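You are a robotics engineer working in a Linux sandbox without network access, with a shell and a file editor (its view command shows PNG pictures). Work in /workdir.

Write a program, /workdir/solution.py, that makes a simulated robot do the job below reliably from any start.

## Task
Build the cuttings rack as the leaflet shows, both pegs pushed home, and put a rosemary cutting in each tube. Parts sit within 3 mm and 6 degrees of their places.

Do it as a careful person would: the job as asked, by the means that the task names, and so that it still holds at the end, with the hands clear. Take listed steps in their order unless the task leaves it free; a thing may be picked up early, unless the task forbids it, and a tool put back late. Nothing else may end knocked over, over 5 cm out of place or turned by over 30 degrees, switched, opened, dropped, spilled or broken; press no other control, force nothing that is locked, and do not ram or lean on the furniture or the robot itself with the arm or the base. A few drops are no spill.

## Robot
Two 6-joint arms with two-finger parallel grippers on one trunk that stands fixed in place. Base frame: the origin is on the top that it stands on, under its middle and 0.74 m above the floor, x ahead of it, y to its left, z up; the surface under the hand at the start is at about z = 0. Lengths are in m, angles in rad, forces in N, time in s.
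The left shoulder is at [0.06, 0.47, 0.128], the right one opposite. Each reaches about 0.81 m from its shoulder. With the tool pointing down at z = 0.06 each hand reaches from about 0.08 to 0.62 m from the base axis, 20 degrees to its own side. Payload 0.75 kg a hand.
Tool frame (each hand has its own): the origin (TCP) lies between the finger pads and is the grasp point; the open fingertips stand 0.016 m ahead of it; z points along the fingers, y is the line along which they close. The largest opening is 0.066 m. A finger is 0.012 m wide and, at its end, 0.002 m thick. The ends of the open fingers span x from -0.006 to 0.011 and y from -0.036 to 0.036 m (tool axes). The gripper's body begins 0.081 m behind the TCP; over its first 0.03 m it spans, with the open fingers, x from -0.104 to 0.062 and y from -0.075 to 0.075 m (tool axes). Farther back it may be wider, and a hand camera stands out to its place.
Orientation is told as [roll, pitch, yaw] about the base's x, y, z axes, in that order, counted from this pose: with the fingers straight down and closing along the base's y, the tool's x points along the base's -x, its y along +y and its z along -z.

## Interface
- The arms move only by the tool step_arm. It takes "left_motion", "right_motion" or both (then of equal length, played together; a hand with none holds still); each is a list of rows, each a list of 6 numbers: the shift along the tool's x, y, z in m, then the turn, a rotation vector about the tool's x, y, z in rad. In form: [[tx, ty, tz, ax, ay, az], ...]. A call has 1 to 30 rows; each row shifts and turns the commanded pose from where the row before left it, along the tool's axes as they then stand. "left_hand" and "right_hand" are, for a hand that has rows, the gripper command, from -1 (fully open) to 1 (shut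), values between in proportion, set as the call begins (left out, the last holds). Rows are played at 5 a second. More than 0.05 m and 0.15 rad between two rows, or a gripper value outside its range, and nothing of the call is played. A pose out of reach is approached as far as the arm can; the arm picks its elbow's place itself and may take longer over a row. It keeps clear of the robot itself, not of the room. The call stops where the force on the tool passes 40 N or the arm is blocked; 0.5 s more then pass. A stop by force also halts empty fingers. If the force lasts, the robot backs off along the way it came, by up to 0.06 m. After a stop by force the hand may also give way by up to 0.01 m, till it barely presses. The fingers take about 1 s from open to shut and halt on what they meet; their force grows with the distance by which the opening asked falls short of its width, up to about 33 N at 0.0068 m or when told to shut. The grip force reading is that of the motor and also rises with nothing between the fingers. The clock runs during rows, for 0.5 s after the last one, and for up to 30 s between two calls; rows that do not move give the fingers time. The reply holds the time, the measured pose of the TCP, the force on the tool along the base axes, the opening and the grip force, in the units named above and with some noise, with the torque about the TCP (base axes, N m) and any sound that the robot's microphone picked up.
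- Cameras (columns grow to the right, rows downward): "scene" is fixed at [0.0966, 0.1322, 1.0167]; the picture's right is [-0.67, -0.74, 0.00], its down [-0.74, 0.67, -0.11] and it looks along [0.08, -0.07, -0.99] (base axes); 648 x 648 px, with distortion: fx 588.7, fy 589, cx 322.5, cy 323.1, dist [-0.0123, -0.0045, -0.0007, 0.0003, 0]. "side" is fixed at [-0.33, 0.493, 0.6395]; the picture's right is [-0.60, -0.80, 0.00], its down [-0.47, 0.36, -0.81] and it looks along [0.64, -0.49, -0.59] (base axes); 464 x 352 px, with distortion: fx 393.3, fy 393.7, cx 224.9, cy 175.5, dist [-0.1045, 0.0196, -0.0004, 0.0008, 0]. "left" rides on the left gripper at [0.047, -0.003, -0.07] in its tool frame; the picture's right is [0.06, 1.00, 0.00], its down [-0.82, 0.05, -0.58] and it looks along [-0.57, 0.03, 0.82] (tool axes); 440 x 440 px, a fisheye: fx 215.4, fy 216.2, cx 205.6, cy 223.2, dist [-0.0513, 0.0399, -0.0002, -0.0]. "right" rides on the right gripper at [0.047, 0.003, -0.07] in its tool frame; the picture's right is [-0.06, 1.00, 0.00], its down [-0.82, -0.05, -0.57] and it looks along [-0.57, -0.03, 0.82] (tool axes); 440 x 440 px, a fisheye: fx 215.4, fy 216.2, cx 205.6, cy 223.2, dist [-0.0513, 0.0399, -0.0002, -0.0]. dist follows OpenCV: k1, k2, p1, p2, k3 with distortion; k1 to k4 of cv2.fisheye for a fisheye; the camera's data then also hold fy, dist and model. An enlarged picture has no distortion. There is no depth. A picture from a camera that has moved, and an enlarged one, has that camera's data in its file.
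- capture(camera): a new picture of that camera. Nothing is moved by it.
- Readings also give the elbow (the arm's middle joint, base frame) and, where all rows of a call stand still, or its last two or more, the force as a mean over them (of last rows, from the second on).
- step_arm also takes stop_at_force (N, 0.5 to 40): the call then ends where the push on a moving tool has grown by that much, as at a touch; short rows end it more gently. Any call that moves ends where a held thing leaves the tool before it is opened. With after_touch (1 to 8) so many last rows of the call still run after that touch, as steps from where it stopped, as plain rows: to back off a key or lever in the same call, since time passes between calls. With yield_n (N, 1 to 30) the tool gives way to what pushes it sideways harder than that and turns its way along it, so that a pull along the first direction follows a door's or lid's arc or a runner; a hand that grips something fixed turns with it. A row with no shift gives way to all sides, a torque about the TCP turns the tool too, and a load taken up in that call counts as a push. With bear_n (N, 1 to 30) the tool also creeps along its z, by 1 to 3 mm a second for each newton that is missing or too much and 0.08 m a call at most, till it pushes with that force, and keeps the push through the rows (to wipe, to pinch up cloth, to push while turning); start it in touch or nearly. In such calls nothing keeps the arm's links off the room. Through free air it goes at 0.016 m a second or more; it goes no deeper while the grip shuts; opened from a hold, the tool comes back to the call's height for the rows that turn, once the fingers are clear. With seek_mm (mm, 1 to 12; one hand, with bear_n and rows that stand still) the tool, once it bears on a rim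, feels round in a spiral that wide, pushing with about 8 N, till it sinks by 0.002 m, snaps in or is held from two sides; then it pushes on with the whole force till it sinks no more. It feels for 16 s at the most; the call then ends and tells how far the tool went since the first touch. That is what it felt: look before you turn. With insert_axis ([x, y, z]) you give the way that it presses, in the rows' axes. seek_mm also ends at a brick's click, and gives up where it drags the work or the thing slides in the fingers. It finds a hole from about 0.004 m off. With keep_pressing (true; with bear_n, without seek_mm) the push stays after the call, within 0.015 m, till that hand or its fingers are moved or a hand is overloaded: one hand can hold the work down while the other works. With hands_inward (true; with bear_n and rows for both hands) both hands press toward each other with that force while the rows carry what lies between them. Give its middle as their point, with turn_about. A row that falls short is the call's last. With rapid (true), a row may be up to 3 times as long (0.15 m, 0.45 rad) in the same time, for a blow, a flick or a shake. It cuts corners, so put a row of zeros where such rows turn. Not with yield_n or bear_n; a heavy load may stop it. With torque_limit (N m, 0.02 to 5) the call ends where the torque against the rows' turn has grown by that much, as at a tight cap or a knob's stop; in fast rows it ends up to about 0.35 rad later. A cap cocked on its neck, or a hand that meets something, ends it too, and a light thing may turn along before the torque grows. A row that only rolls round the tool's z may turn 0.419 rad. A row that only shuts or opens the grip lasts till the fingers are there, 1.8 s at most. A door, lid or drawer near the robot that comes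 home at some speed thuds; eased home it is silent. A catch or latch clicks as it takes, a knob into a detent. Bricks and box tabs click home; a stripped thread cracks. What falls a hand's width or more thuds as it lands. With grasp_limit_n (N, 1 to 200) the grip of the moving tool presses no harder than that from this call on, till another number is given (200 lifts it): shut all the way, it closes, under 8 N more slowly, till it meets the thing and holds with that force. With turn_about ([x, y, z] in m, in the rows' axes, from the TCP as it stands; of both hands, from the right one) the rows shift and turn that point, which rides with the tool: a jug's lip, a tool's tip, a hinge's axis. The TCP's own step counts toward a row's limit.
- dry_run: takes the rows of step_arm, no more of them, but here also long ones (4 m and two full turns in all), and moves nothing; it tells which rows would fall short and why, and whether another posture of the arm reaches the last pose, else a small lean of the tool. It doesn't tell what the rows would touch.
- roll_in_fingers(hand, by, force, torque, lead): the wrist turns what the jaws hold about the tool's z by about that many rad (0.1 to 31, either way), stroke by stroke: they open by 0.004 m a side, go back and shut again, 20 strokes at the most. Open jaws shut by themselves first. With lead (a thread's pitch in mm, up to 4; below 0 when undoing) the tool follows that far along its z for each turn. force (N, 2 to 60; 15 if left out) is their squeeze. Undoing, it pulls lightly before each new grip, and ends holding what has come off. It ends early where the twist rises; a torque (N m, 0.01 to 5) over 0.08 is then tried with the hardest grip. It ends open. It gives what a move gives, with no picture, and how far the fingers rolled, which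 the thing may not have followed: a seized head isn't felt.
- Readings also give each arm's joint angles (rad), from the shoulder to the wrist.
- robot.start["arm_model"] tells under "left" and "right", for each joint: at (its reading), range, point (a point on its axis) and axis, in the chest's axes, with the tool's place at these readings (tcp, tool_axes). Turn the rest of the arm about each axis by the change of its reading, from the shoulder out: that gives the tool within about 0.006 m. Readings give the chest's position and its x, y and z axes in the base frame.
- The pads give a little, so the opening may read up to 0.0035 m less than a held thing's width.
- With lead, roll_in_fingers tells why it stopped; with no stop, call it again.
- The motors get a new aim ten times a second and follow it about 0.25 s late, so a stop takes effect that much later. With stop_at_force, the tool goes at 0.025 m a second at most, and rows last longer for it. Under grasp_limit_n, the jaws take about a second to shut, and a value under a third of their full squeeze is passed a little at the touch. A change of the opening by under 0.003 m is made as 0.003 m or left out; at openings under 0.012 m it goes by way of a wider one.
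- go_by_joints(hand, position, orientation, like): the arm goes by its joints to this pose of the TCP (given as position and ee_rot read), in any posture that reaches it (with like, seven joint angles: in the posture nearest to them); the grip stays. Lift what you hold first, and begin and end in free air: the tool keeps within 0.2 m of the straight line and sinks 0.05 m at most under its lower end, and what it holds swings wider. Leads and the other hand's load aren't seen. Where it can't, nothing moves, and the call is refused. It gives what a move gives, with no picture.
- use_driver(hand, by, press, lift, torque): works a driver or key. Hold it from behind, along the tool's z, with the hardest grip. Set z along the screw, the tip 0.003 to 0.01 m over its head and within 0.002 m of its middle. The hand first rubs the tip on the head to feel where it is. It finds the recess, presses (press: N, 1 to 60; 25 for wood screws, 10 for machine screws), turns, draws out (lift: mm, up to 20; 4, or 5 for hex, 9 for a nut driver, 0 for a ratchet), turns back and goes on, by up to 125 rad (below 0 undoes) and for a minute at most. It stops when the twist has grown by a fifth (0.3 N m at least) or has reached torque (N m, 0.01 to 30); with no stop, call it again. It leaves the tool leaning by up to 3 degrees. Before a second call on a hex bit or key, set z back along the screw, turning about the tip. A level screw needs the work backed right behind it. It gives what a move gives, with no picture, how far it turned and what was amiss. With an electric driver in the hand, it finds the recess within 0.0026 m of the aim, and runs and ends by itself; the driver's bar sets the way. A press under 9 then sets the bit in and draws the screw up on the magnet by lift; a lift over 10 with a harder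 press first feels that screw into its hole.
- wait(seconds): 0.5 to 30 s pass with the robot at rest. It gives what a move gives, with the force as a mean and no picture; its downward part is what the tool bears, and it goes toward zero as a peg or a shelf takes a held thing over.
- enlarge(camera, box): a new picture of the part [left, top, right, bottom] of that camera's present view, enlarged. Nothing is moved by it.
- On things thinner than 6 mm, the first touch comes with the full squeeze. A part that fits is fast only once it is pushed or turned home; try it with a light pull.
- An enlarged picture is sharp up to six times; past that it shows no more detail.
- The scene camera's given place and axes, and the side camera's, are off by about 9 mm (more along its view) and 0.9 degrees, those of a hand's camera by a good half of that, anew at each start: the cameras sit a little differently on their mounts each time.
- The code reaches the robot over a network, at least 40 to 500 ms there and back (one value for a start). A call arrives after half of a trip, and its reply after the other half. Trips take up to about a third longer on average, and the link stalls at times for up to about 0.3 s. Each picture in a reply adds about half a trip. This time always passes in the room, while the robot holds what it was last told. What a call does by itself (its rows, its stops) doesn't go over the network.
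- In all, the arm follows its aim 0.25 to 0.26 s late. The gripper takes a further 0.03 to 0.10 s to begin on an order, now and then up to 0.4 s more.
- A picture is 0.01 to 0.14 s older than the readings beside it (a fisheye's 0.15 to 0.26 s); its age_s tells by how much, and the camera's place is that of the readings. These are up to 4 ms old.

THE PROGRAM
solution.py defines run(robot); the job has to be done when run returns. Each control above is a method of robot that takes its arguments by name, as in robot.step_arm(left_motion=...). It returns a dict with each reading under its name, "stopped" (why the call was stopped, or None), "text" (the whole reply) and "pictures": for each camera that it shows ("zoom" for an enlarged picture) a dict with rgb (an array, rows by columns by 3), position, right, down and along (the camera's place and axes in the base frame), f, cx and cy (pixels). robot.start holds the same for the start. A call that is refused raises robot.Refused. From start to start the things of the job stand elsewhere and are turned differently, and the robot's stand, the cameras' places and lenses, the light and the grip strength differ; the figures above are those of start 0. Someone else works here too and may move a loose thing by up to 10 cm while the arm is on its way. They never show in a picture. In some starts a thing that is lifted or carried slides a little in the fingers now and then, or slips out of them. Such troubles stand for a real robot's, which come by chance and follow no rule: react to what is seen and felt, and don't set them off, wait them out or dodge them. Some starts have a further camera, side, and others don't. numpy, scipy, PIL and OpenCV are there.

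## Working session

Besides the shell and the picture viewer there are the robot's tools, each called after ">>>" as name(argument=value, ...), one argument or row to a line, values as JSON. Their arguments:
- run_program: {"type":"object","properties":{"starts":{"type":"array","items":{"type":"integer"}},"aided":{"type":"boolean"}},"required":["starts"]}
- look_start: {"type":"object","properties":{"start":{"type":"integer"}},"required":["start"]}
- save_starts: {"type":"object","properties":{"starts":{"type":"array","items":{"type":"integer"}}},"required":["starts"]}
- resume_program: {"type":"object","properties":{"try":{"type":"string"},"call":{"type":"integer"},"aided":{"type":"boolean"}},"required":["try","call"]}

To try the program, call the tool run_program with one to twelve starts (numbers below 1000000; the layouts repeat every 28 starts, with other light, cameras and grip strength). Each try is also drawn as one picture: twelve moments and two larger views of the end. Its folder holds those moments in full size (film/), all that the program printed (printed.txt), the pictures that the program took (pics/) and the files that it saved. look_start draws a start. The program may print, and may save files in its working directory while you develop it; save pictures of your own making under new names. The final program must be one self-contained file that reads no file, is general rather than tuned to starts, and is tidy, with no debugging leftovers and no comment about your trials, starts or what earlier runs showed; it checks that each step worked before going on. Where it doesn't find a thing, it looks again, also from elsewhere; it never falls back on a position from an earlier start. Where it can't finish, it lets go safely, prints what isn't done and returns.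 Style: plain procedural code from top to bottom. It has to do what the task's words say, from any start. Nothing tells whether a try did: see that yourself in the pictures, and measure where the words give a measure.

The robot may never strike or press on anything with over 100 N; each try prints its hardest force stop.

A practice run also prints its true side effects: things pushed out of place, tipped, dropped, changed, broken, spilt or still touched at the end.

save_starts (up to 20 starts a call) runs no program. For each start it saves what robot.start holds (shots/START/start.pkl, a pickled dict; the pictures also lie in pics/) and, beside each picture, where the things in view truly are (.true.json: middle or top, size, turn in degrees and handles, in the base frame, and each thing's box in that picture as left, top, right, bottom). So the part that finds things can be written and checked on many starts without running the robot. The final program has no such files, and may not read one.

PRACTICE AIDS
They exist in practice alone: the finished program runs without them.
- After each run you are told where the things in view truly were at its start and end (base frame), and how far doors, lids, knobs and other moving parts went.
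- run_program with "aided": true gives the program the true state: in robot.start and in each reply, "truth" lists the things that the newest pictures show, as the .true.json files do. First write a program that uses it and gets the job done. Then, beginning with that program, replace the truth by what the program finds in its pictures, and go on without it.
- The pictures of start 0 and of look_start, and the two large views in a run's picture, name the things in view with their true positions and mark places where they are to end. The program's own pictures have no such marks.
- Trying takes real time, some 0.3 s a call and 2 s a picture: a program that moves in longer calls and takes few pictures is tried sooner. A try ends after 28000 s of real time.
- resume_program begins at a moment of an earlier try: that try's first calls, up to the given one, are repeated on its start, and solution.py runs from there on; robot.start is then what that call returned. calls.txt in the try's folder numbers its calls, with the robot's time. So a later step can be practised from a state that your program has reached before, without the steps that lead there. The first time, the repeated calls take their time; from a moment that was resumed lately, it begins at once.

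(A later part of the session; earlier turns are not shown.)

```bash
cd /workdir; cat src/p8*.py src/p9*.py
```

```text
# ---------------------------------------------------------------- planning

def grip(width, closing, height, reach, lean, cost):
    """A way to hold a part. The fingers close at that height on its axis and their tips reach so far past it.

    All in mm and degrees. With closing and lean at 0 they close along the part's y and point along its -z.
    """
    turn, pad = rz(np.radians(closing)) @ DOWN @ ry(np.radians(lean)), np.array([3.5, 0, 16 - reach]) * MM
    return Record(width=width * MM, pad=pad, in_tool=inv(pose(turn, UP * height * MM - turn @ pad)), cost=cost)


# Grips from which the hand's camera sees the place, grips that only shift a part, and the shut fingers on a peg's head.
LEANS, ACROSS = range(-45, 91, 15), (-120, -105, -90, -75, -60, 60, 75, 90, 105, 120)
SETTING_GRIPS = {
    "upright": [grip(16, 90, 96, 13, lean, (lean / 50) ** 2) for lean in LEANS]
    + [grip(46, 0, 60, 3, lean, 3) for lean in LEANS if abs(lean) > 30],
    "rail": [grip(50, 0, 8 + abs(lean) / 12, 4.5, lean, (lean / 35) ** 2) for lean in LEANS if lean < 60],
    "peg": [grip(20, 0, 15, 5.5, lean, ((abs(lean) - 90) / 40) ** 2 + 0.2 * (lean > 0)) for lean in (*ACROSS, -45, 45)],
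    "tube": [grip(25, 0, 110, 10 - abs(lean) / 20, lean, (lean / 70) ** 2) for lean in LEANS],
    "cutting": [grip(29, 0, 7, 6.5, lean, ((abs(lean) - 45) / 60) ** 2) for lean in LEANS],
}
SHIFTING_GRIPS = {
    "upright": [grip(46, 0, 50, 4.5, lean, 0) for lean in ACROSS] + SETTING_GRIPS["upright"],
    "rail": SETTING_GRIPS["rail"],
    "peg": SETTING_GRIPS["peg"],
    "tube": [grip(25, 0, height, 6, lean, 0) for lean in ACROSS for height in (30, 62, 95)] + SETTING_GRIPS["tube"],
    "cutting": [grip(29, 0, 7, 6.5, lean, ((abs(lean) - 90) / 60) ** 2) for lean in (*ACROSS, -135, -45, 45, 135)]
    + [grip(19.8, 0, -8.5, 4, lean, 2) for lean in (-120, -105, 90, 105, 120)],
}
PRESSES = [grip(0, 0, 28 + 6 * abs(np.sin(np.radians(lean))), 0, lean, ((lean + 45) / 45) ** 2)
           for lean in (-45, -60, -30, -75, 45, 60)]
TURNS = {"upright": 2, "rail": 2, "peg": 4, "tube": 24, "cutting": 24}
LOOK_BACK, HOVER = 0.06, 0.025


def place(kind, at, depth, mouth, into, turn=np.eye(3)):
    """A place in the base's frame. The part goes in by depth; its close fit begins at mouth, both in mm."""
    return Record(kind=kind, pose=pose(turn, np.array(at) * MM), depth=depth * MM, mouth=mouth * MM, into=into, part=None)


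def rack_places():
    return ([place("upright", (x, 0, 8), 16, 16, "base") for x in SLOTS] + [place("rail", (0, 0, 84), 37, 37, "upright")]
            + [place("peg", (x, -25, 8 + PEG_HOLE), 42, 42, "upright", rx(np.pi / 2)) for x in SLOTS]
            + [place("tube", (x, 0, 8), 92, 92, "rail") for x in SOCKETS]
            + [place("cutting", (x, 0, 133), 44, 10, "tube") for x in SOCKETS])


def backed(T, by):
    return shifted(T, -T[:3, 2] * by)


def goal_of(job, spot):
    """A place as a goal: the part's pose, the shift from which it goes in, and an extra cost."""
    T = job.base.pose @ spot.pose
    return T, T[:3, 2] * (spot.depth + HOVER), 0.0


def way_out(job, kind, T):
    """The shift that frees a part at T: back out of its place if it sticks in one, else straight up."""
    for spot in job.places:
        off = inv(job.base.pose @ spot.pose) @ T
        if spot.kind == kind and norm(off[:2, 3]) < 0.01 and off[2, 3] < spot.depth + 0.005 and off[2, 2] > 0.9:
            return goal_of(job, spot)[1] * (1 - off[2, 3] / (spot.depth + HOVER))
    return UP * (0.076 if T[2, 2] > 0.9 and kind != "rail" else 0.04)


def stations(arm, poses):
    """Joint angles for tool poses along one move and how awkward they are, or None if the arm cannot do it well."""
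    postures = []
    for T in poses:
        q = joints_for(arm, T)
        if q is None or q[2] < 0.5 or q[4] < 0.25 or (q - JOINT_LOW).min() < 0.06 or (JOINT_HIGH - q).min() < 0.04:
            return None
        postures.append(q)
    return (max(map(strain, postures)), postures) if np.ptp(postures, axis=0).max() < 1 else None


def crowding(job, arm, postures, opening, but):
    """The cost of how near the arm comes to other things; infinite if it would touch one."""
    balls = np.vstack([arm_balls(arm, q, opening) for q in postures])
    (table, known, clutter), body = gaps(job, balls, but), balls[:, 3] > 0
    near = np.minimum(table[body].min(), known[body].min()), known[~body].min()
    if near[0] < 0.004 or near[1] < 0.001 or table.min() < 0.0012:
        return np.inf
    return 2 * (1 - min(near[0] / 0.02, 1)) ** 2 + 2 * (1 - min(near[1] / 0.007, 1)) ** 2 + (1 - min(clutter.min() / 0.015, 1)) ** 2


def cheapest(job, arm, options, width, limit):
    """The best of some moves (tool poses, the part's pose, extra cost, parts to leave out), with its finger opening."""
    reachable = [(found[0] + extra, found[1], T, but) for poses, T, extra, but in options
                 if extra < limit and (found := stations(arm, poses))]
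    best = Record(cost=limit, pose=None)
    for cost, postures, T, but in sorted(reachable, key=lambda option: option[0]):
        for room, tight in ((0.016, 0), (0.01, 0.3), (0.006, 1), (0.003, 4)):
            if cost + tight < best.cost:
                total = cost + tight + crowding(job, arm, postures, min(width + room, WIDEST), but)
                if total < best.cost:
                    best = Record(cost=total, pose=T, opening=min(width + room, WIDEST), parts=but)
    return best


def turned(kind, T):
    """All the poses in which a part looks the same."""
    return [T @ pose(rz(2 * np.pi * k / TURNS[kind])) for k in range(TURNS[kind])]


def picks(job, parts, arm, hold):
    """The moves that take one of the parts with a grip. At a cost, the fingers may brush loose cuttings aside."""
    for part in parts:
        out = way_out(job, part.kind, part.pose)
        tried = sum(0.3 + 1.2 * (name == arm.name and other is hold) for name, other in part.tried)
        for T in turned(part.kind, part.pose):
            tool = T @ inv(hold.in_tool)
            if tool[2, 2] < -0.1 and abs(tool[2, 1]) < 0.72:
                poses = [tool, backed(tool, 0.025), backed(tool, LOOK_BACK), shifted(tool, out)]
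                yield poses, T, 3 * tool[2, 1] ** 2 + tried, [part]
                yield poses, T, 3 * tool[2, 1] ** 2 + tried + 10, [part, *loose(job, "cutting")]


def puts(kind, goals, in_tool):
    """The moves that take a held part to one of the goals."""
    for goal, way_in, extra in goals:
        for T in turned(kind, goal):
            tool = T @ inv(in_tool)
            if tool[2, 2] < 0.2:
                yield [tool, shifted(tool, way_in / 2), shifted(tool, way_in), backed(tool, LOOK_BACK)], T, extra, []


def plan(job, parts, goals, grips, limit):
    """The best arm and grip to take one of the parts to one of the goals."""
    best, kind = Record(cost=limit, arm=None), parts[0].kind
    for hold in sorted(grips[kind], key=lambda hold: hold.cost):
        for arm in job.arms:
            pick = cheapest(job, arm, picks(job, parts, arm, hold), hold.width, best.cost - hold.cost)
            if pick.pose is not None:
                put = cheapest(job, arm, puts(kind, goals, hold.in_tool), hold.width, best.cost - hold.cost - pick.cost)
                if put.pose is not None:
                    best = Record(cost=hold.cost + pick.cost + put.cost, arm=arm, hold=hold, pick=pick, put=put)
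    return best


def resting_goals(job, kind, rests):
    """Goals for putting a part down, turned any way, on the two emptiest spots of the table."""
    spots = np.array(grid((0.2, -0.2), (0.48, 0.3), 0.02, 0.02))
    room = np.minimum(*gaps(job, np.insert(spots, 3, 0.1, 1))[1:]) - 0.1 * norm(spots[:, :2] - (0.33, 0.0))
    chosen = spots[room.argmax()], spots[(room - (norm(spots - spots[room.argmax()]) < 0.06)).argmax()]
    poses = [pose(rz(k * np.pi / 4), spot * [1, 1, 0] + MM * UP) @ rest for spot in chosen for rest in rests for k in range(8)]
    return [(T, 0.04 * UP, 0.0) for T in poses
            if np.min(gaps(job, np.insert(apply(T, SHAPES[kind].points), 3, 0, 1))[1:]) > 0.008]


def plan_shift(job, parts, spot, limit):
    """The best way to lay one of the parts down elsewhere, so that it can be set in from there."""
    goals = []
    for T, way_in, _ in resting_goals(job, spot.kind, [RESTS[spot.kind]]):
        onward = plan(job, [make_part(spot.kind, T)], [goal_of(job, spot)], SETTING_GRIPS, min(limit, 5))
        if onward.arm:
            goals.append((T, way_in, onward.cost))
    return plan(job, parts, goals, SHIFTING_GRIPS, limit)


def vantage(job, point, distance):
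    """An arm and an easy, clear posture from which its camera looks down on a point; None if there is none."""
    rng, best = np.random.default_rng(0), (np.inf, None)
    for arm in job.arms * 300:
        lean = rng.uniform(0, 0.7)
        camera = rz(rng.uniform(-np.pi, np.pi)) @ ry(lean) @ DOWN @ rz(rng.uniform(-np.pi, np.pi))
        turn = camera @ ry(0.35)
        q = joints_for(arm, pose(turn, point - camera[:, 2] * distance - turn @ arm.mount[:3, 3]))
        if q is not None and (cost := strain(q) + lean) < best[0]:
            if np.min(gaps(job, arm_balls(arm, q, WIDEST))) > 0.02:
                best = cost, (arm, q)
    return best[1]


# ---------------------------------------------------------------- handling

SQUEEZE = {"upright": 30, "rail": 30, "peg": 30, "tube": 14, "cutting": 10}
STAGES = {"upright": (13, 9, 4), "rail": (34, 30, 24, 19, 16, 13, 6), "peg": (41, 37, 33, 29, 25, 20, 15, 10, 5, 0),
          "tube": (89, 85, 74, 55, 35, 20, 15, 11, 5), "cutting": (7, 3)}
TIPS = {"upright": [(0, 0, 0)], "rail": [(x * MM, 0, 0) for x in SLOTS], "peg": [(0, 0, -0.052)], "tube": [(0, 0, 0)],
        "cutting": [(0, 0, -0.01)]}


def look_at(job, arm, part, across):
    """Measures a loose part from the hand."""
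    spread = doubt(across, 0.001, 0.006 if part.kind == "rail" else 0.025, min(0.15, across / size_of(part.shape)))
    score, T = appraise(job, [hand_picture(job, arm)], part.kind, part.pose, spread, [part])
    DEBUG('look', part.kind, score, (T - part.pose)[:3, 3] * 1000, np.degrees(rotvec(T[:3, :3] @ part.pose[:3, :3].T)))
    if score < 0.8 * ENOUGH[part.kind]:
        part.state = "lost"
        raise Setback(f"the {part.kind} is not where it was")
    moved, part.pose = norm((T - part.pose)[:3, 3]), T
    if moved > 0.01:
        raise Setback(f"the {part.kind} has moved")


def measure_grip(job, arm, pic):
    """Measures how the held part sits in the fingers."""
    part, tool = arm.held, tool_pose(arm, pic.q)
    spread = np.array([0.003, 0.0007, 0.003, 0.015, 0.03 if part.kind == "rail" else 0.08, 0.015])
    fit = fit_things([pic], [(part.shape, tool @ arm.in_tool)], solids(job), spread, tool @ pose(p=arm.hold.pad))
    DEBUG('grip', part.kind, fit.support, fit.count, fit.x * spread * [1000, 1000, 1000, 57, 57, 57])
    if fit.support < 0.8 * ENOUGH[part.kind] or arm.opening < arm.hold.width - 0.006:
        raise Setback(f"the {part.kind} is not in the fingers as it was")
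    arm.in_tool = inv(tool) @ fit.change @ tool @ arm.in_tool


def pick_up(job, choice):
    """Looks at the chosen part from near by, grips it, lifts it and checks that it came along."""
    arm, hold, part = choice.arm, choice.hold, choice.pick.parts[0]
    part.pose, out = choice.pick.pose, way_out(job, part)
    set_fingers(job, arm, WIDEST)
    travel(job, arm, joints_for(arm, backed(part.pose @ inv(hold.in_tool), LOOK_BACK)))
    look_at(job, arm, part, 0.004)
    set_fingers(job, arm, choice.pick.opening)
    slide(job, arm, backed(part.pose @ inv(hold.in_tool), 0.03))
    look_at(job, arm, part, 0.0015)
    for back in (0.018, 0.008, 0.0):
        slide(job, arm, backed(part.pose @ inv(hold.in_tool), back))
    found = inv(tool_pose(arm)) @ part.pose
    miss = apply(found @ inv(hold.in_tool), hold.pad) - hold.pad
    DEBUG('arrive', miss * 1000)
    if norm(miss) > 0.005:
        raise Setback(f"the fingers did not get round the {part.kind}")
    set_fingers(job, arm, 0.0, grasp_limit_n=SQUEEZE[part.kind])
    DEBUG('closed', arm.opening * 1000)
    if not hold.width - 0.006 < arm.opening < hold.width + 0.004:
        raise Setback(f"the fingers did not close on the {part.kind}")
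    arm.held, arm.hold, arm.in_tool, part.state = part, hold, shifted(hold.in_tool, miss * [1, 0, 1]), "held"
    slide(job, arm, shifted(tool_pose(arm), out))
    measure_grip(job, arm, hand_picture(job, arm))


def in_hand(arm):
    return [(arm.held.shape, tool_pose(arm) @ arm.in_tool)] if arm.held else []


def move_rack(job, T):
    """Notes a new pose of the base, and of the parts that are set in it."""
    job.base.pose = T
    for spot in job.places:
        if spot.part:
            spot.part.pose = T @ spot.pose


def measure_rack(job, arm, pic):
    """Measures where the rack stands now."""
    move_rack(job, pose(rz(heading(job.base.pose)), job.base.pose[:3, 3] * [1, 1, 0]))
    firm = [job.base] + [spot.part for spot in job.places[:3] if spot.part]
    fit = fit_things([pic], [(part.shape, part.pose) for part in firm], solids(job, firm) + in_hand(arm),
                     doubt(0.003, 0.0015, 0.002, 0.02))
    DEBUG('rack', fit.support, fit.count, fit.x * [3, 3, 1.5, 0.11, 0.11, 1.1])
    if fit.support < 0.42:
        raise Setback("the rack is not where it was")
    move_rack(job, fit.change @ job.base.pose)


def take_aim(job, arm, spot, local):
    """Measures the held part, the rack and the parts that are to take it. Gives the pose where it is to end."""
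    pic = hand_picture(job, arm)
    measure_grip(job, arm, pic)
    measure_rack(job, arm, pic)
    goal = job.base.pose @ local
    takers = [other.part for other in job.places if other.kind == spot.into
              and ("rail" in (spot.kind, spot.into) or other.pose[0, 3] == spot.pose[0, 3])]
    if not takers:
        return goal
    fit = fit_things([pic], [(part.shape, part.pose) for part in takers], solids(job, takers) + in_hand(arm),
                     doubt(0.001, 0.0005, 0.003, 0.004), pose(p=apply(goal, TIPS[spot.kind]).mean(0)))
    DEBUG('taker', fit.support, fit.count, fit.x * [1, 1, 0.5, 0.17, 0.17, 0.23])
    return fit.change @ goal if fit.support > 0.8 * ENOUGH[spot.into] else goal


def progress(arm, goal):
    """How far the held part still has to go in, and by how much its tips miss sideways."""
    tips = np.array(TIPS[arm.held.kind])
    off = apply(inv(goal) @ tool_pose(arm) @ arm.in_tool, tips) - tips
    return off[:, 2].mean(), norm(off[:, :2]).max()


def bring(job, arm, goal, height, touching=False):
    slide(job, arm, goal @ pose(p=UP * height) @ inv(arm.in_tool), 0.3 if touching else 0.4, touching)
    DEBUG('bring', height * 1000, np.array(progress(arm, goal)) * 1000, job.robot.last[arm.name + '_force'] @ goal[:3, :3])
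    return progress(arm, goal)


def wiggle(job, arm, goal, height):
    """Circles the held part a little while it bears on, so that it comes free of an edge."""
    ring = [(0.0015 * np.cos(a), 0.0015 * np.sin(a), height) for a in np.arange(7) * np.pi / 3] + [(0, 0, height)]
    waypoints = [q for p in ring if (q := joints_for(arm, goal @ pose(p=p) @ inv(arm.in_tool))) is not None]
    drive(job, arm, waypoints, 0.04, True)
    DEBUG('wiggle', height * 1000, np.array(progress(arm, goal)) * 1000, job.robot.last[arm.name + '_force'] @ goal[:3, :3])
    return progress(arm, goal)


def given_way(job, kind, goal, height):
    """Where a place is while its part goes in: the uprights lean away from a peg, as far as their play lets them."""
    pivot, lean = job.base.pose @ pose(p=(0, 0.023, 0.024)), 0.06 * np.clip((0.038 - height) / 0.011, 0, 1)
    return pivot @ pose(rx(-lean)) @ inv(pivot) @ goal if kind == "peg" else goal


def feed(job, arm, goal):
    """Feeds the held part in by short stages, which bounds the push, and presses it home. Tells whether it got there."""
    kind = arm.held.kind
    for stage in np.array(STAGES[kind]) * MM:
        target = given_way(job, kind, goal, stage)
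        height = bring(job, arm, target, stage, True)[0]
        for ahead in (0.001, 0.003, 0.005):
            if height > stage + 0.0028:
                height = wiggle(job, arm, target, max(stage, height - 0.005) - ahead)[0]
        if height > stage + 0.0028:
            return False
    for ahead in (0.003, 0.006):
        bring(job, arm, target, -ahead - 0.002 * (kind == "peg"), True)
        measure_grip(job, arm, hand_picture(job, arm))
        if progress(arm, target)[0] < (-0.001 if kind == "peg" else 0.0005):
            break
    return progress(arm, target)[0] < 0.002


def draw_out(job, arm, goal, to):
    """Takes the held part back out of its place, the way it went in."""
    height = progress(arm, goal)[0]
    for stage in [stage * MM for stage in STAGES[arm.held.kind][::-2] if stage * MM > height] + [to]:
        bring(job, arm, goal, stage, True)


def set_in(job, arm, spot):
    """Takes the held part to its place, lines it up and feeds it in. Gives the opening at which to let it go."""
    kind = spot.kind
    put = cheapest(job, arm, puts(kind, [goal_of(job, spot)], arm.in_tool), arm.hold.width, 60.0)
    if put.pose is None:
        raise Setback(f"the {kind} cannot be set in from this grip")
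    local = inv(job.base.pose) @ put.pose
    travel(job, arm, joints_for(arm, put.pose @ pose(p=UP * (spot.depth + HOVER)) @ inv(arm.in_tool)))
    goal = take_aim(job, arm, spot, local)
    for _ in range(3):
        bring(job, arm, goal, spot.mouth + 0.012)
        goal = take_aim(job, arm, spot, local)
        for _ in range(4):
            bring(job, arm, goal, spot.mouth + 0.007)
            if bring(job, arm, goal, spot.mouth + 0.003)[1] < 0.0013:
                break
            bring(job, arm, goal, spot.mouth + 0.012)
        if feed(job, arm, goal):
            return put.opening
        draw_out(job, arm, goal, spot.mouth + 0.018)
    raise Setback(f"the {kind} does not go in")


def let_go(job, arm, opening):
    """Opens the fingers without a jerk and draws the hand back."""
    part = arm.held
    part.pose, part.state, arm.held = tool_pose(arm) @ arm.in_tool, "loose", None
    drive(job, arm, [arm.q])
    set_fingers(job, arm, opening)
    slide(job, arm, backed(tool_pose(arm), LOOK_BACK))
    set_fingers(job, arm, WIDEST)
    return part


def lay_down(job, arm, goals):
    """Lays the held part down at the best of the goals and looks where it has come to rest."""
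    put = cheapest(job, arm, puts(arm.held.kind, goals, arm.in_tool), arm.hold.width, 60.0)
    if put.pose is None:
        raise Setback(f"the {arm.held.kind} cannot be laid down from this grip")
    travel(job, arm, joints_for(arm, shifted(put.pose, 0.04 * UP) @ inv(arm.in_tool)))
    measure_grip(job, arm, hand_picture(job, arm))
    for height in (0.015, 0.006, 0.0):
        slide(job, arm, shifted(put.pose, height * UP) @ inv(arm.in_tool))
    part = let_go(job, arm, put.opening)
    part.pose = put.pose
    look_at(job, arm, part, 0.004)


def check_seat(job, arm, part, spot):
    """Looks whether a part that was let go sits in its place."""
    pic = hand_picture(job, arm)
    measure_rack(job, arm, pic)
    goal = job.base.pose @ spot.pose
    score, part.pose = appraise(job, [pic], part.kind, goal, doubt(0.002, 0.002, 0.015, 0.015), [part])
    off = inv(goal) @ part.pose
    DEBUG('seat', score, off[:3, 3] * 1000, np.degrees(rotvec(off[:3, :3])))
    if score < 0.8 * ENOUGH[part.kind] or norm(off[:3, 3]) > 0.003 or angle(off[:3, 2], UP) > 0.09:
        raise Setback(f"the {part.kind} does not sit in its place")
    part.state, part.pose, spot.part = "set", goal, part
```

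```bash
cd /workdir; cat src/pz*.py dev/rec.py; cat c8.py c12.py mkres.py lib.py show.py
```

```text
# ---------------------------------------------------------------- the job

def get_ready(job):
    """Finds the parts, calibrates both arms and maps what else stands on the table."""
    pic = scene_picture(job)
    for kind in WANTED:
        find(job, pic, kind)
        if kind == "rail":
            level_scene_camera(job, pic)
    job.base = next(part for part in job.parts if part.kind == "base")
    job.base.state = "set"
    pics = [pic] + [seen for arm in job.arms for seen in calibrate(job, arm)]
    map_clutter(job, pics)
    face_the_lettering(job, pics)


def survey(job):
    """Looks over the table again: checks where the loose parts are and finds those that are missing."""
    pic = scene_picture(job)
    for part in standing(job):
        if part.state == "loose":
            score, T = appraise(job, [pic], part.kind, part.pose, doubt(0.002, 0.001, 0.003, 0.02), [part])
            DEBUG('survey', part.kind, score, (T - part.pose)[:3, 3] * 1000)
            if score < 0.8 * ENOUGH[part.kind]:
                part.state = "lost"
    for kind in WANTED:
        find(job, pic, kind)


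def recover(job):
    """Gets the hands clear after a setback and takes stock."""
    note(job, job.robot.wait(seconds=1.0))
    for arm in job.arms:
        if arm.held and arm.opening < arm.hold.width - 0.006:
            arm.held.pose, arm.held.state, arm.held = tool_pose(arm) @ arm.in_tool, "lost", None
        if not arm.parked and not arm.held:
            set_fingers(job, arm, arm.opening + 0.012 if arm.opening > 0.01 else arm.opening)
            try:
                slide(job, arm, backed(tool_pose(arm), 0.04))
            except Setback:
                pass
    survey(job)


def next_place(job):
    """The leaflet's next step. Tubes and cuttings go in from the end that is far from the arm that brings them."""
    empty = [spot for spot in job.places if spot.part is None]
    alike = [spot for spot in empty if spot.kind == empty[0].kind]
    return min(alike, key=lambda spot: goal_of(job, spot)[0][1, 3] * (1 if spot.kind == "tube" else -1), default=None)


def advance(job, spot):
    """Fills a place, or lays a part for it where it is easier to take."""
    arm = next((arm for arm in job.arms if arm.held), None)
    if arm is None:
        parts = [part for part in job.parts if part.kind == spot.kind and part.state == "loose"]
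        if not parts:
            raise Setback(f"no {spot.kind} is to be seen")
        choice = plan(job, parts, [goal_of(job, spot)])
        relay = plan_relay(job, parts, spot, choice.cost - 2) if choice.cost > 3.5 else Record(arm=None)
        DEBUG('plan', spot.kind, choice.arm and choice.arm.name, choice.cost, choice.arm and np.degrees(angle(choice.hold.in_tool[:3, 2], -UP)), relay.arm and (relay.arm.name, relay.cost))
        if relay.arm:
            pick_up(job, relay)
            return lay_down(job, relay.arm, [(relay.put.pose, 0.04 * UP, 0.0)])
        if choice.arm is None:
            raise Setback(f"no {spot.kind} can be gripped where it is")
        pick_up(job, choice)
        arm = choice.arm
    check_seat(job, arm, let_go(job, arm, set_in(job, arm, spot)), spot)


def build(robot):
    start = robot.start
    job = Record(robot=robot, arms=[make_arm(start, "left", -1), make_arm(start, "right", 1)], parts=[], base=None,
                 places=rack_places(), height_doubt=0.01,
                 lenses={name: make_picture(data) for name, data in start["pictures"].items()},
                 clutter=np.zeros(GRID_SIZE) + GRID_LOW[2] + GRID_STEP * np.arange(GRID_SIZE[2]) - 0.15)
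    robot.job = job
    get_ready(job)
    work(job)


def work(job):
    setbacks = 0
    while (spot := next_place(job)) and setbacks < 5:
        try:
            advance(job, spot)
        except Setback as setback:
            DEBUG('setback', setback)
            print(setback)
            setbacks += 1
            recover(job)
    for arm in job.arms:
        park(job, arm)




# ---- development recorder (not part of the final program)
import pickle, time, traceback, copy
np.set_printoptions(precision=2, suppress=True, linewidth=200)
class Recorder:
    def __init__(s, robot): s.r=robot; s.start=robot.start; s.Refused=robot.Refused; s.log=[]; s.time=0; s.job=None; s.n=0; s.last=robot.start
    def __getattr__(s, name):
        def call(**kw):
            r=getattr(s.r,name)(**kw); s.log.append((name,kw,dict(r))); s.n+=1
            if 'left_position' in r: s.time=r['time']; s.last=r
            return r
        return call
    def dump(s): pickle.dump((dict(s.start),s.log),open('log.pkl','wb'))
REC=[]; LINES=[]
def fmt(v):
    if isinstance(v,(float,np.floating)): return '%.2f'%v
    if isinstance(v,np.ndarray) and v.shape==(4,4): return str(v[:3,3]*1000)
    return str(v)
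def DEBUG(*a):
    a=tuple(str(x) if isinstance(x,Exception) else x for x in a)
    r=REC[0]; LINES.append('%d t%.0f '%(r.n,r.time)+' '.join(map(fmt,a)))
    if a[0] in('look','grip','rack','seat','plan','setback'):
        j=r.job; r.log.append(('mark',a,copy.deepcopy(dict(parts=[(p.kind,p.state,p.pose) for p in j.parts],arms=[{k:(v.kind if k=='held' and v else v) for k,v in vars(m).items()} for m in j.arms]))))
def run(robot):
    robot=Recorder(robot); REC.append(robot); t0=time.time()
    try: build(robot)
    except Exception: LINES.append(traceback.format_exc()); print(traceback.format_exc()[-300:])
    try: robot.capture(camera='scene')
    except Exception: pass
    open('debug.txt','w').write('\n'.join(LINES)+'\n'); robot.dump(); print('t',robot.time,round(time.time()-t0))
    j=robot.job; j.robot=None; pickle.dump(j,open('job.pkl','wb'))
from lib import *
from c7 import truth_of
def true_job(n):
    S=pickle.load(open(f'shots/{n}/start.pkl','rb')); job=job_for(S,[]); tr=truth_of(n); filled=np.zeros(GRID_SIZE,bool)
    pts=GRID_LOW + GRID_STEP * np.moveaxis(np.indices(GRID_SIZE), 0, -1)
    def add(kind,R,c): 
        sh=SHAPES[kind]; job.parts.append(Record(kind=kind,shape=sh,pose=pose(R,np.array(c)-R@((sh.low+sh.high)/2)),state='loose',tried=[]))
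    ups=[t for t in tr if t['name']=='oak upright']; H={}
    for t in ups:
        left=t['centre'][2]<0.085; H[left]=np.array(t['centre'])*[1,1,0]+([-0.06,0.03,0] if left else [-0.06,-0.03,0])
    for left in (True,False):
        if left not in H: H[left]=H[not left]+[0,0.49 if left else -0.49,0]
        R=rz(-np.pi/2); k='tube holder' if left else 'cutting holder'; add(k,R,H[left]+[0,0,0.02 if left else 0.025]); h=job.parts[-1]
        for kind in ('upright','tube'):
            for at in STOCKED.get((k,kind),[]): job.parts.append(Record(kind=kind,shape=SHAPES[kind],pose=h.pose@pose(p=np.array(at)*MM),state='loose',tried=[]))
    for t in tr:
        a=np.radians(t['yaw'])
        if t['name']=='slate base': add('base',rz(a),t['centre']); job.base=job.parts[-1]; job.base.state='set'
        if t['name']=='oak rail': add('rail',rz(a),t['centre'])
        if t['name']=='walnut peg': add('peg',rz(a-np.pi/2)@ry(np.pi/2),t['centre'])
        if t['name']=='corked cutting': add('cutting',rz(a-np.pi/2)@ry(np.pi/2) if t['tilt']>45 else np.eye(3),[*t['centre'][:2],0.0145 if t['tilt']>45 else t['centre'][2]])
        if t['name']=='water tank': filled|=(norm(pts[...,:2]-t['centre'][:2])<0.04)&(pts[...,2]<0.12)
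    yc=(H[True][1]+H[False][1])/2; x0=H[True][0]+0.175
    filled|=(pts[...,0]>x0)&(np.abs(pts[...,1]-yc)<0.19)
    job.clutter = GRID_STEP * np.where(filled, 0.5 - distance_transform_edt(filled), distance_transform_edt(~filled) - 0.5)
    return job
if __name__=='__main__':
  for n in map(int,sys.argv[1:]):
    job=true_job(n); t=time.time(); out=[]; spots=rack_places()
    while spots:
        kind=spots[0].kind; same=[s for s in spots if s.kind==kind]
        spot=min(same,key=lambda s:(job.base.pose@s.pose)[1,3]*(1 if kind=='tube' else -1)); spots=[s for s in spots if s is not spot]
        parts=[p for p in job.parts if p.kind==kind and p.state=='loose']
        if not parts: out.append('-'); continue
        b=plan(job,parts,[goal_of(job,spot)])
        if b.arm is None: out.append(kind[0].upper()+'!!'+str([middle_of(p.shape,p.pose)[:2].round(2).tolist() for p in parts])); p=parts[0]
        else:
            lean=round(np.degrees(angle(b.hold.in_tool[:3,2],-UP))); out.append(f'{kind[0]}{b.arm.name[0].upper()}{lean}:{b.cost:.1f}'); p=b.pick.parts[0]
        p.pose=job.base.pose@spot.pose; p.state='set'
    print(n,' '.join(out),'%.0fs'%(time.time()-t),flush=True)
from c8 import *
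def nxt(job):
    empty = [spot for spot in job.places if spot.part is None]
    alike = [spot for spot in empty if spot.kind == empty[0].kind]
    return min(alike, key=lambda spot: goal_of(job, spot)[0][1, 3] * (1 if spot.kind == "tube" else -1), default=None)
for n in map(int,sys.argv[1:]):
    job=true_job(n); t=time.time(); out=[]
    while (spot:=nxt(job)):
        kind=spot.kind; parts=loose(job,kind)
        if not parts: out.append('-'); spot.part=make_part(kind,np.eye(4)); continue
        b=plan(job,parts,[goal_of(job,spot)],SETTING_GRIPS,30); t0=time.time()
        r=plan_shift(job,parts,spot,b.cost-2) if b.cost>3.5 else Record(arm=None)
        if r.arm:
            out.append(f'[{b.cost:.1f}->{r.arm.name[0].upper()}{round(np.degrees(angle(r.hold.in_tool[:3,2],-UP)))}w{r.hold.width*1000:.0f}:{r.cost:.1f} {time.time()-t0:.0f}s]'); r.pick.parts[0].pose=r.put.pose; continue
        if b.arm is None: out.append(kind[0].upper()+'!!'+str([middle_of(p.shape,p.pose)[:2].round(2).tolist() for p in parts])); p=parts[0]
        else:
            lean=round(np.degrees(angle(b.hold.in_tool[:3,2],-UP)))
            if b.cost>2.5 or kind=='cutting': out.append(f'{kind[0]}{b.arm.name[0].upper()}{lean}:{b.cost:.1f}')
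            p=b.pick.parts[0]
        p.pose=job.base.pose@spot.pose; p.state='set'; spot.part=p
    for spot in job.places[3:5]:
        o=[(cheapest(job,a,puts('peg',[(goal_of(job,spot)[0]@pose(p=0.008*UP),goal_of(job,spot)[0][:3,2]*0.01,h.cost)],h.in_tool),0,30).cost,a.name[0],k) for k,h in enumerate(PRESSES) for a in job.arms]
        out.append('press %.1f%s%d'%min(o))
    print(n,' '.join(out),'%.0fs'%(time.time()-t),flush=True)
# mkres.py run n experiment.py : solution.py that restores the job as it was at mark n and runs experiment(job)
from lib import *
import base64,zlib
d,n,f=sys.argv[1],int(sys.argv[2]),sys.argv[3]
m=[m for m in states(d) if m.n==n][-1]; import os
J=pickle.load(open(f'runs/{d}/job.pkl','rb')) if os.path.exists(f'runs/{d}/job.pkl') else Record(lenses={k:make_picture(v) for k,v in load(d)[0]['pictures'].items()},clutter=np.zeros(GRID_SIZE) + GRID_LOW[2] + GRID_STEP * np.arange(GRID_SIZE[2]) - 0.03)
for l in J.lenses.values(): l.rgb=np.zeros_like(l.rgb); l.cache={}
blob=base64.b64encode(zlib.compress(pickle.dumps((m.state,J.clutter.astype(np.float16),J.lenses)))).decode()
src=''.join(open(p).read() for p in sorted(glob.glob('src/p*.py')))+open('dev/rec.py').read()
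src+=f'''
import base64,zlib
def build(robot):
    state,clutter,lenses=pickle.loads(zlib.decompress(base64.b64decode("{blob}")))
    job=Record(robot=robot,arms=[Record(**a) for a in state['arms']],places=rack_places(),height_doubt=0.001,lenses=lenses,clutter=clutter.astype(float),
        parts=[Record(kind=k,shape=SHAPES[k],state=s,pose=T,tried=[]) for k,s,T in state['parts']])
    job.base=[p for p in job.parts if p.kind=='base'][0]; robot.job=job; robot.n={n}
    for a in job.arms:
        if a.held: a.held=[p for p in job.parts if p.state=='held' and p.kind==a.held][0]
    for s in job.places:
        for p in job.parts:
            if p.state=='set' and p.kind==s.kind and norm((job.base.pose@s.pose-p.pose)[:3,3])<0.02: s.part=p
    experiment(job)
'''+open(f).read()
open('solution.py','w').write(src); compile(src,'s','exec')
import sys,glob,pickle,time; sys.path.insert(0,'/workdir')
for f in sorted(glob.glob('/workdir/src/p*.py')): exec(compile(open(f).read(),f,'exec'))
from mos import mos
np.set_printoptions(precision=3,suppress=True,linewidth=200)
def load(d):
    return pickle.load(open(f'/workdir/runs/{d}/log.pkl','rb'))
class Replay:
    def __init__(s,L): s.it=iter([e for e in L if e[0] in('enlarge','capture')])
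    def enlarge(s,**k): return next(s.it)[2]
    capture=enlarge
def job_for(S,L):
    job=Record(robot=Replay(L),places=rack_places(),arms=[make_arm(S,'left',-1),make_arm(S,'right',1)],parts=[],height_doubt=0.01,clutter=np.ones(GRID_SIZE),lenses={k:make_picture(v) for k,v in S['pictures'].items()})
    for a in job.arms: a.parked=True
    return job
def draw(pic,things,others=(),scale=1,im=None):
    if im is None: im=cv2.resize(np.ascontiguousarray(pic.rgb),None,fx=scale,fy=scale,interpolation=cv2.INTER_CUBIC)
    for shape,T in things:
        P,U,N=visible_edges(pic,pic.camera,shape,T,[*others,*[t for t in things if t[1] is not T]])
        if not len(P): continue
        off,st=edge_offsets(Record(pic=pic,pixels=U,normals=N),1.0)
        for u,o,s in zip(U,off,st):
            cv2.circle(im,tuple(int(round(((c+0.5)*scale-0.5)*16)) for c in u),10,(0,255,0) if abs(o)<1 and s>0.12 else (255,0,255),-1,cv2.LINE_AA,4)
    return im
def yaw(T): return np.degrees(np.arctan2(T[1,0],T[0,0]))

NAMES={'base':'slate base','rail':'oak rail','upright':'oak upright','peg':'walnut peg','tube':'clear tube','cutting':'corked cutting'}
def miss(truth,kind,T):
    c=[np.array(t['centre']) for t in truth if t['name']==NAMES.get(kind)]
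    if not c: return np.zeros(3)
    d=middle_of(SHAPES[kind],T)-np.array(c); return d[norm(d).argmin()]*1000
def DEBUG(*a): pass
def hand_pics(job,L,zoom=False):
    out={'left':[],'right':[]}
    for n,k,r in L:
        if r and 'left_position' in r: note(job,r)
        elif r and k.get('camera') in out and (n=='capture' or zoom):
            arm=job.arms[k['camera']=='right']; pic=make_picture(list(r['pictures'].values())[0]); pic.q,pic.opening=arm.q,arm.opening
            out[arm.name].append(seat(arm,pic))
    return out
def first_survey(job,pic):
    for i,kind in enumerate(WANTED):
        find(job,pic,kind)
        if i==3: level_scene_camera(job,pic)
def states(d):
    """(call number, tag, state, last hand picture) for each mark"""
    S,L=load(d); n=0; last=None; out=[]; truth=None
    for name,k,r in L:
        if name=='mark':
            pic=None
            if last:
                a=Record(**r['arms'][last[0]=='right']); pic=make_picture(last[1]); pic.q,pic.opening=last[2] if last[2] is not None else a.q,a.opening; seat(a,pic)
            out.append(Record(n=n,tag=k,state=r,pic=pic,arm=last and a,truth=truth))
        else:
            n+=1
            if r.get('truth'): truth=r['truth']
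            if k.get('camera') in('left','right'): last=(k['camera'],list(r['pictures'].values())[0],None)
    return out
def things_of(m):
    T=[(SHAPES[k],P) for k,s,P in m.state['parts'] if s in('loose','set')]
    if m.arm.held: T.append((SHAPES[m.arm.held],tool_pose(m.arm)@m.arm.in_tool))
    return T
from lib import *
# show.py run cols size overlay n1 n2 ...
d=sys.argv[1]; cols,size,ov=map(int,sys.argv[2:5]); M=states(d); S,L=load(d); calls=[e for e in L if e[0]!='mark']; ims=[]
for n in map(int,sys.argv[5:]):
    ms=[m for m in M if m.n==n]
    if ms and ov: im=draw(ms[-1].pic,things_of(ms[-1]),scale=size/440)
    else: im=cv2.resize(list(calls[n-1][2]['pictures'].values())[0]['rgb'],(size,size),interpolation=cv2.INTER_CUBIC)
    cv2.putText(im,str(n),(5,25),0,0.8,(255,255,0),2); ims.append(im)
mos(ims,'v/a.png',cols)
```

```bash
cd /workdir; ls runs | tail -12; for d in runs/016*; do echo $d; awk '/plan peg/{f=1} /plan tube/{f=0} f' $d/debug.txt | grep -v -e ' rack ' -e ' look ' -e arrive -e closed | head -60; done 2>/dev/null | cut -c1-150 | head -190
```

```text
011_start3
012_start2
013_start2
013_start3
014_start2
015_start2
016_start2
016_start3
016_start4
016_start7
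017_start7
018_start7
runs/016_start2
runs/016_start3
runs/016_start4
runs/016_start7
```

```bash
cd /workdir; ls runs/016_start7; sed -n 1,400p runs/016_start7/printed.txt | grep -v -e learn | cut -c1-130 | awk '/plan peg/{f=1} /plan cutting/{f=0} f' | grep -v -e ' look ' -e arrive -e closed | head -150
```

```text
calls.txt
film
film.png
log.pkl
pics
printed.txt
solution.py
```

```bash
cd /workdir; cat runs/016_start7/printed.txt | cut -c1-200| head; cat salv.py pg.py; ls runs/016_start2 runs/016_start4 runs/018_start7
```

```text
the rail does not go in
Traceback (most recent call last):
  File "solution.py", line 1536, in run
    robot.dump(); open('debug.txt','w').write('\n'.join(LINES)+'\n'); print('t',robot.time,round(time.time()-t0))
    ~~~~~~~~~~^^
  File "solution.py", line 1520, in dump
import pickle,sys
for d in sys.argv[1:]:
    u=pickle._Unpickler(open(f'runs/{d}/log.pkl','rb'))
    try: u.load(); continue
    except Exception as e: print(type(e))
    st=u.metastack+[u.stack]
    S=st[0][0]; L=[e for e in st[1] if isinstance(e,tuple) and len(e)==3]
    print(d,len(L)); pickle.dump((S,L),open(f'runs/{d}/log.pkl','wb'))
from lib import *
S,L=load(sys.argv[1]); n=0; last=None
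for name,k,r in L:
    if name=='mark':
        if k[0] in('seat','plan','setback'): print(n,[np.round(x,2) if isinstance(x,(float,np.ndarray)) else x for x in k])
        continue
    n+=1
    if r.get('truth'):
        b=[t for t in r['truth'] if t['name']=='slate base']
        if b: last=b[0]
        if last:
            B=inv(pose(rz(np.radians(last['yaw'])),np.array(last['centre'])*[1,1,0]))
            s=[(t['name'][-4:],(apply(B,t['centre'])*1000).round(0).tolist(),t['tilt']) for t in r['truth'] if (t['name'] in('walnut peg','oak rail') and t['centre'][2]>0.08)]
            if s and name=='capture' and int(sys.argv[2])<=n<=int(sys.argv[3]): print('  ',n,last['centre'][:2],last['yaw'],s)
runs/016_start2:
calls.txt
film
film.png
log.pkl
pics
printed.txt
solution.py

runs/016_start4:
calls.txt
film
film.png
log.pkl
pics
printed.txt
solution.py

runs/018_start7:
calls.txt
debug.txt
film
film.png
job.pkl
log.pkl
pics
printed.txt
solution.py
```

```bash
cd /workdir; ls runs/*/debug.txt; grep -n "" runs/015_start2/debug.txt | cut -c1-140 | grep -v -e learn | head -90; cat dev/x3.py
```

```text
runs/013_start2/debug.txt
runs/013_start3/debug.txt
runs/014_start2/debug.txt
runs/015_start2/debug.txt
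runs/017_start7/debug.txt
runs/018_start7/debug.txt
1:175 t0 grip peg 0.81 159 [ 1.04 -0.11 -1.87  0.    0.93  0.07]
2:175 t0 rack 0.66 233 [-0.47 -0.56 -0.28  0.01 -0.   -0.17]
3:175 t0 taker 0.67 54 [ 0.33  0.37  0.04 -0.   -0.   -0.01]
4:176 t0 grip peg 0.81 159 [ 0.    0.02 -0.05  0.03 -0.03 -0.07]
5:176 t0 rack 0.66 223 [-0.01 -0.1  -0.22  0.01 -0.   -0.03]
6:176 t0 taker 0.68 53 [ 0.32  0.37  0.04 -0.01  0.01 -0.01]
7:177 t424 bring 54.00 [54.75  1.51] [-1.9   0.53  1.  ]
8:178 t426 bring 49.00 [48.74  1.19] [ 1.2  -3.46 -0.31]
9:179 t428 bring 45.00 [43.98  0.82] [ 1.7  -1.05  0.73]
10:180 t429 bring 41.00 [41.63  0.11] [0.1  2.35 0.18]
11:180 t429     [-0.11 -0.16 41.63] 
12:182 t432 bring 37.00 [38.59  0.77] [ 3.21 -1.67  1.05]
13:182 t432     [-0.54 -0.72 38.59] 
14:183 t434 bring 33.00 [33.75  1.45] [ 4.3  -2.11 -0.02]
15:183 t434     [-1.09 -0.71 33.75] 
16:185 t437 bring 29.00 [29.44  0.69] [ 2.37 -3.46  1.35]
17:185 t437     [-0.07 -0.61 29.44] 
18:186 t439 bring 25.00 [25.75  0.71] [ 2.38 -2.9   1.18]
19:186 t439     [ 0.02 -0.82 25.75] 
20:188 t441 bring 20.00 [20.28  0.26] [-0.17 -2.11  0.42]
21:188 t441     [-0.41  0.14 20.28] 
22:189 t443 bring 15.00 [16.64  0.52] [ 1.7  -3.65  1.63]
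23:189 t443     [-0.64  0.05 16.64] 
24:191 t446 bring 10.00 [11.23  0.77] [ 1.43 -4.17  2.01]
25:191 t446     [-0.88 -0.48 11.23] 
26:192 t448 bring 5.00 [6.06 0.74] [ 0.96 -3.91  2.53]
27:192 t448     [-0.6  -0.75  6.06] 
28:194 t450 bring 2.00 [2.95 0.6 ] [ 2.02 -2.69  1.9 ]
29:194 t450     [-0.59 -0.57  2.95] 
30:195 t452 bring 0.00 [1.62 0.84] [ 3.63 -2.95  3.71]
31:195 t452     [-0.84 -0.87  1.62] 
32:197 t455 bring -2.00 [0.32 1.23] [ 3.52 -1.87  3.62]
33:197 t455     [-1.18 -1.12  0.32] 
34:198 t457 bring -4.00 [-1.5   0.69] [-0.96 -2.05  2.37]
35:198 t457     [-0.9  -0.75 -1.5 ] 
36:200 t460 bring -6.00 [-1.96  0.2 ] [-0.82 -2.77  4.76]
37:200 t460     [-0.37 -0.48 -1.96] 
38:201 t462 bring -8.00 [-2.5   0.77] [-4.36 -4.25  7.45]
39:201 t462     [-0.43  0.1  -2.51] 
40:207 t470 rack 0.74 483 [ 0.21  0.42 -0.08 -0.02 -0.02  0.08]
41:207 t470 seat 0.74 [-0.15 -0.61  0.17] [0.21 0.03 0.09]
def experiment(job):
    arm=job.arms[1]
    slide(job,arm,shifted(tool_pose(arm),(0,0,0.07)))
    T0=tool_pose(arm)
    def rep(tag): 
        T=tool_pose(arm); DEBUG(tag,(T-T0)[:3,3]*1000,(arm.command-arm.q-lead(arm,arm.q,0))*1000)
    rows=rows_to(arm,arm.q+lead(arm,arm.q,0)); play(job,arm,rows); rep('centre')
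    for k in range(12): play(job,arm,[[0.0]*6]); rep('one')
    for k in range(5): play(job,arm,[[0.0]*6]*12); rep('twelve')
    for k in range(5): note(job,job.robot.wait(seconds=1.0)); rep('wait')
    for rounds in range(2):
        play(job,arm,[[0,0,-0.01,0,0,0]]*3); rep('up')
        for k in range(14): play(job,arm,[[0,0,0.002,0,0,0]] if rounds else [[0,0,0.0004,0,0,0]]*5); rep('down')
```

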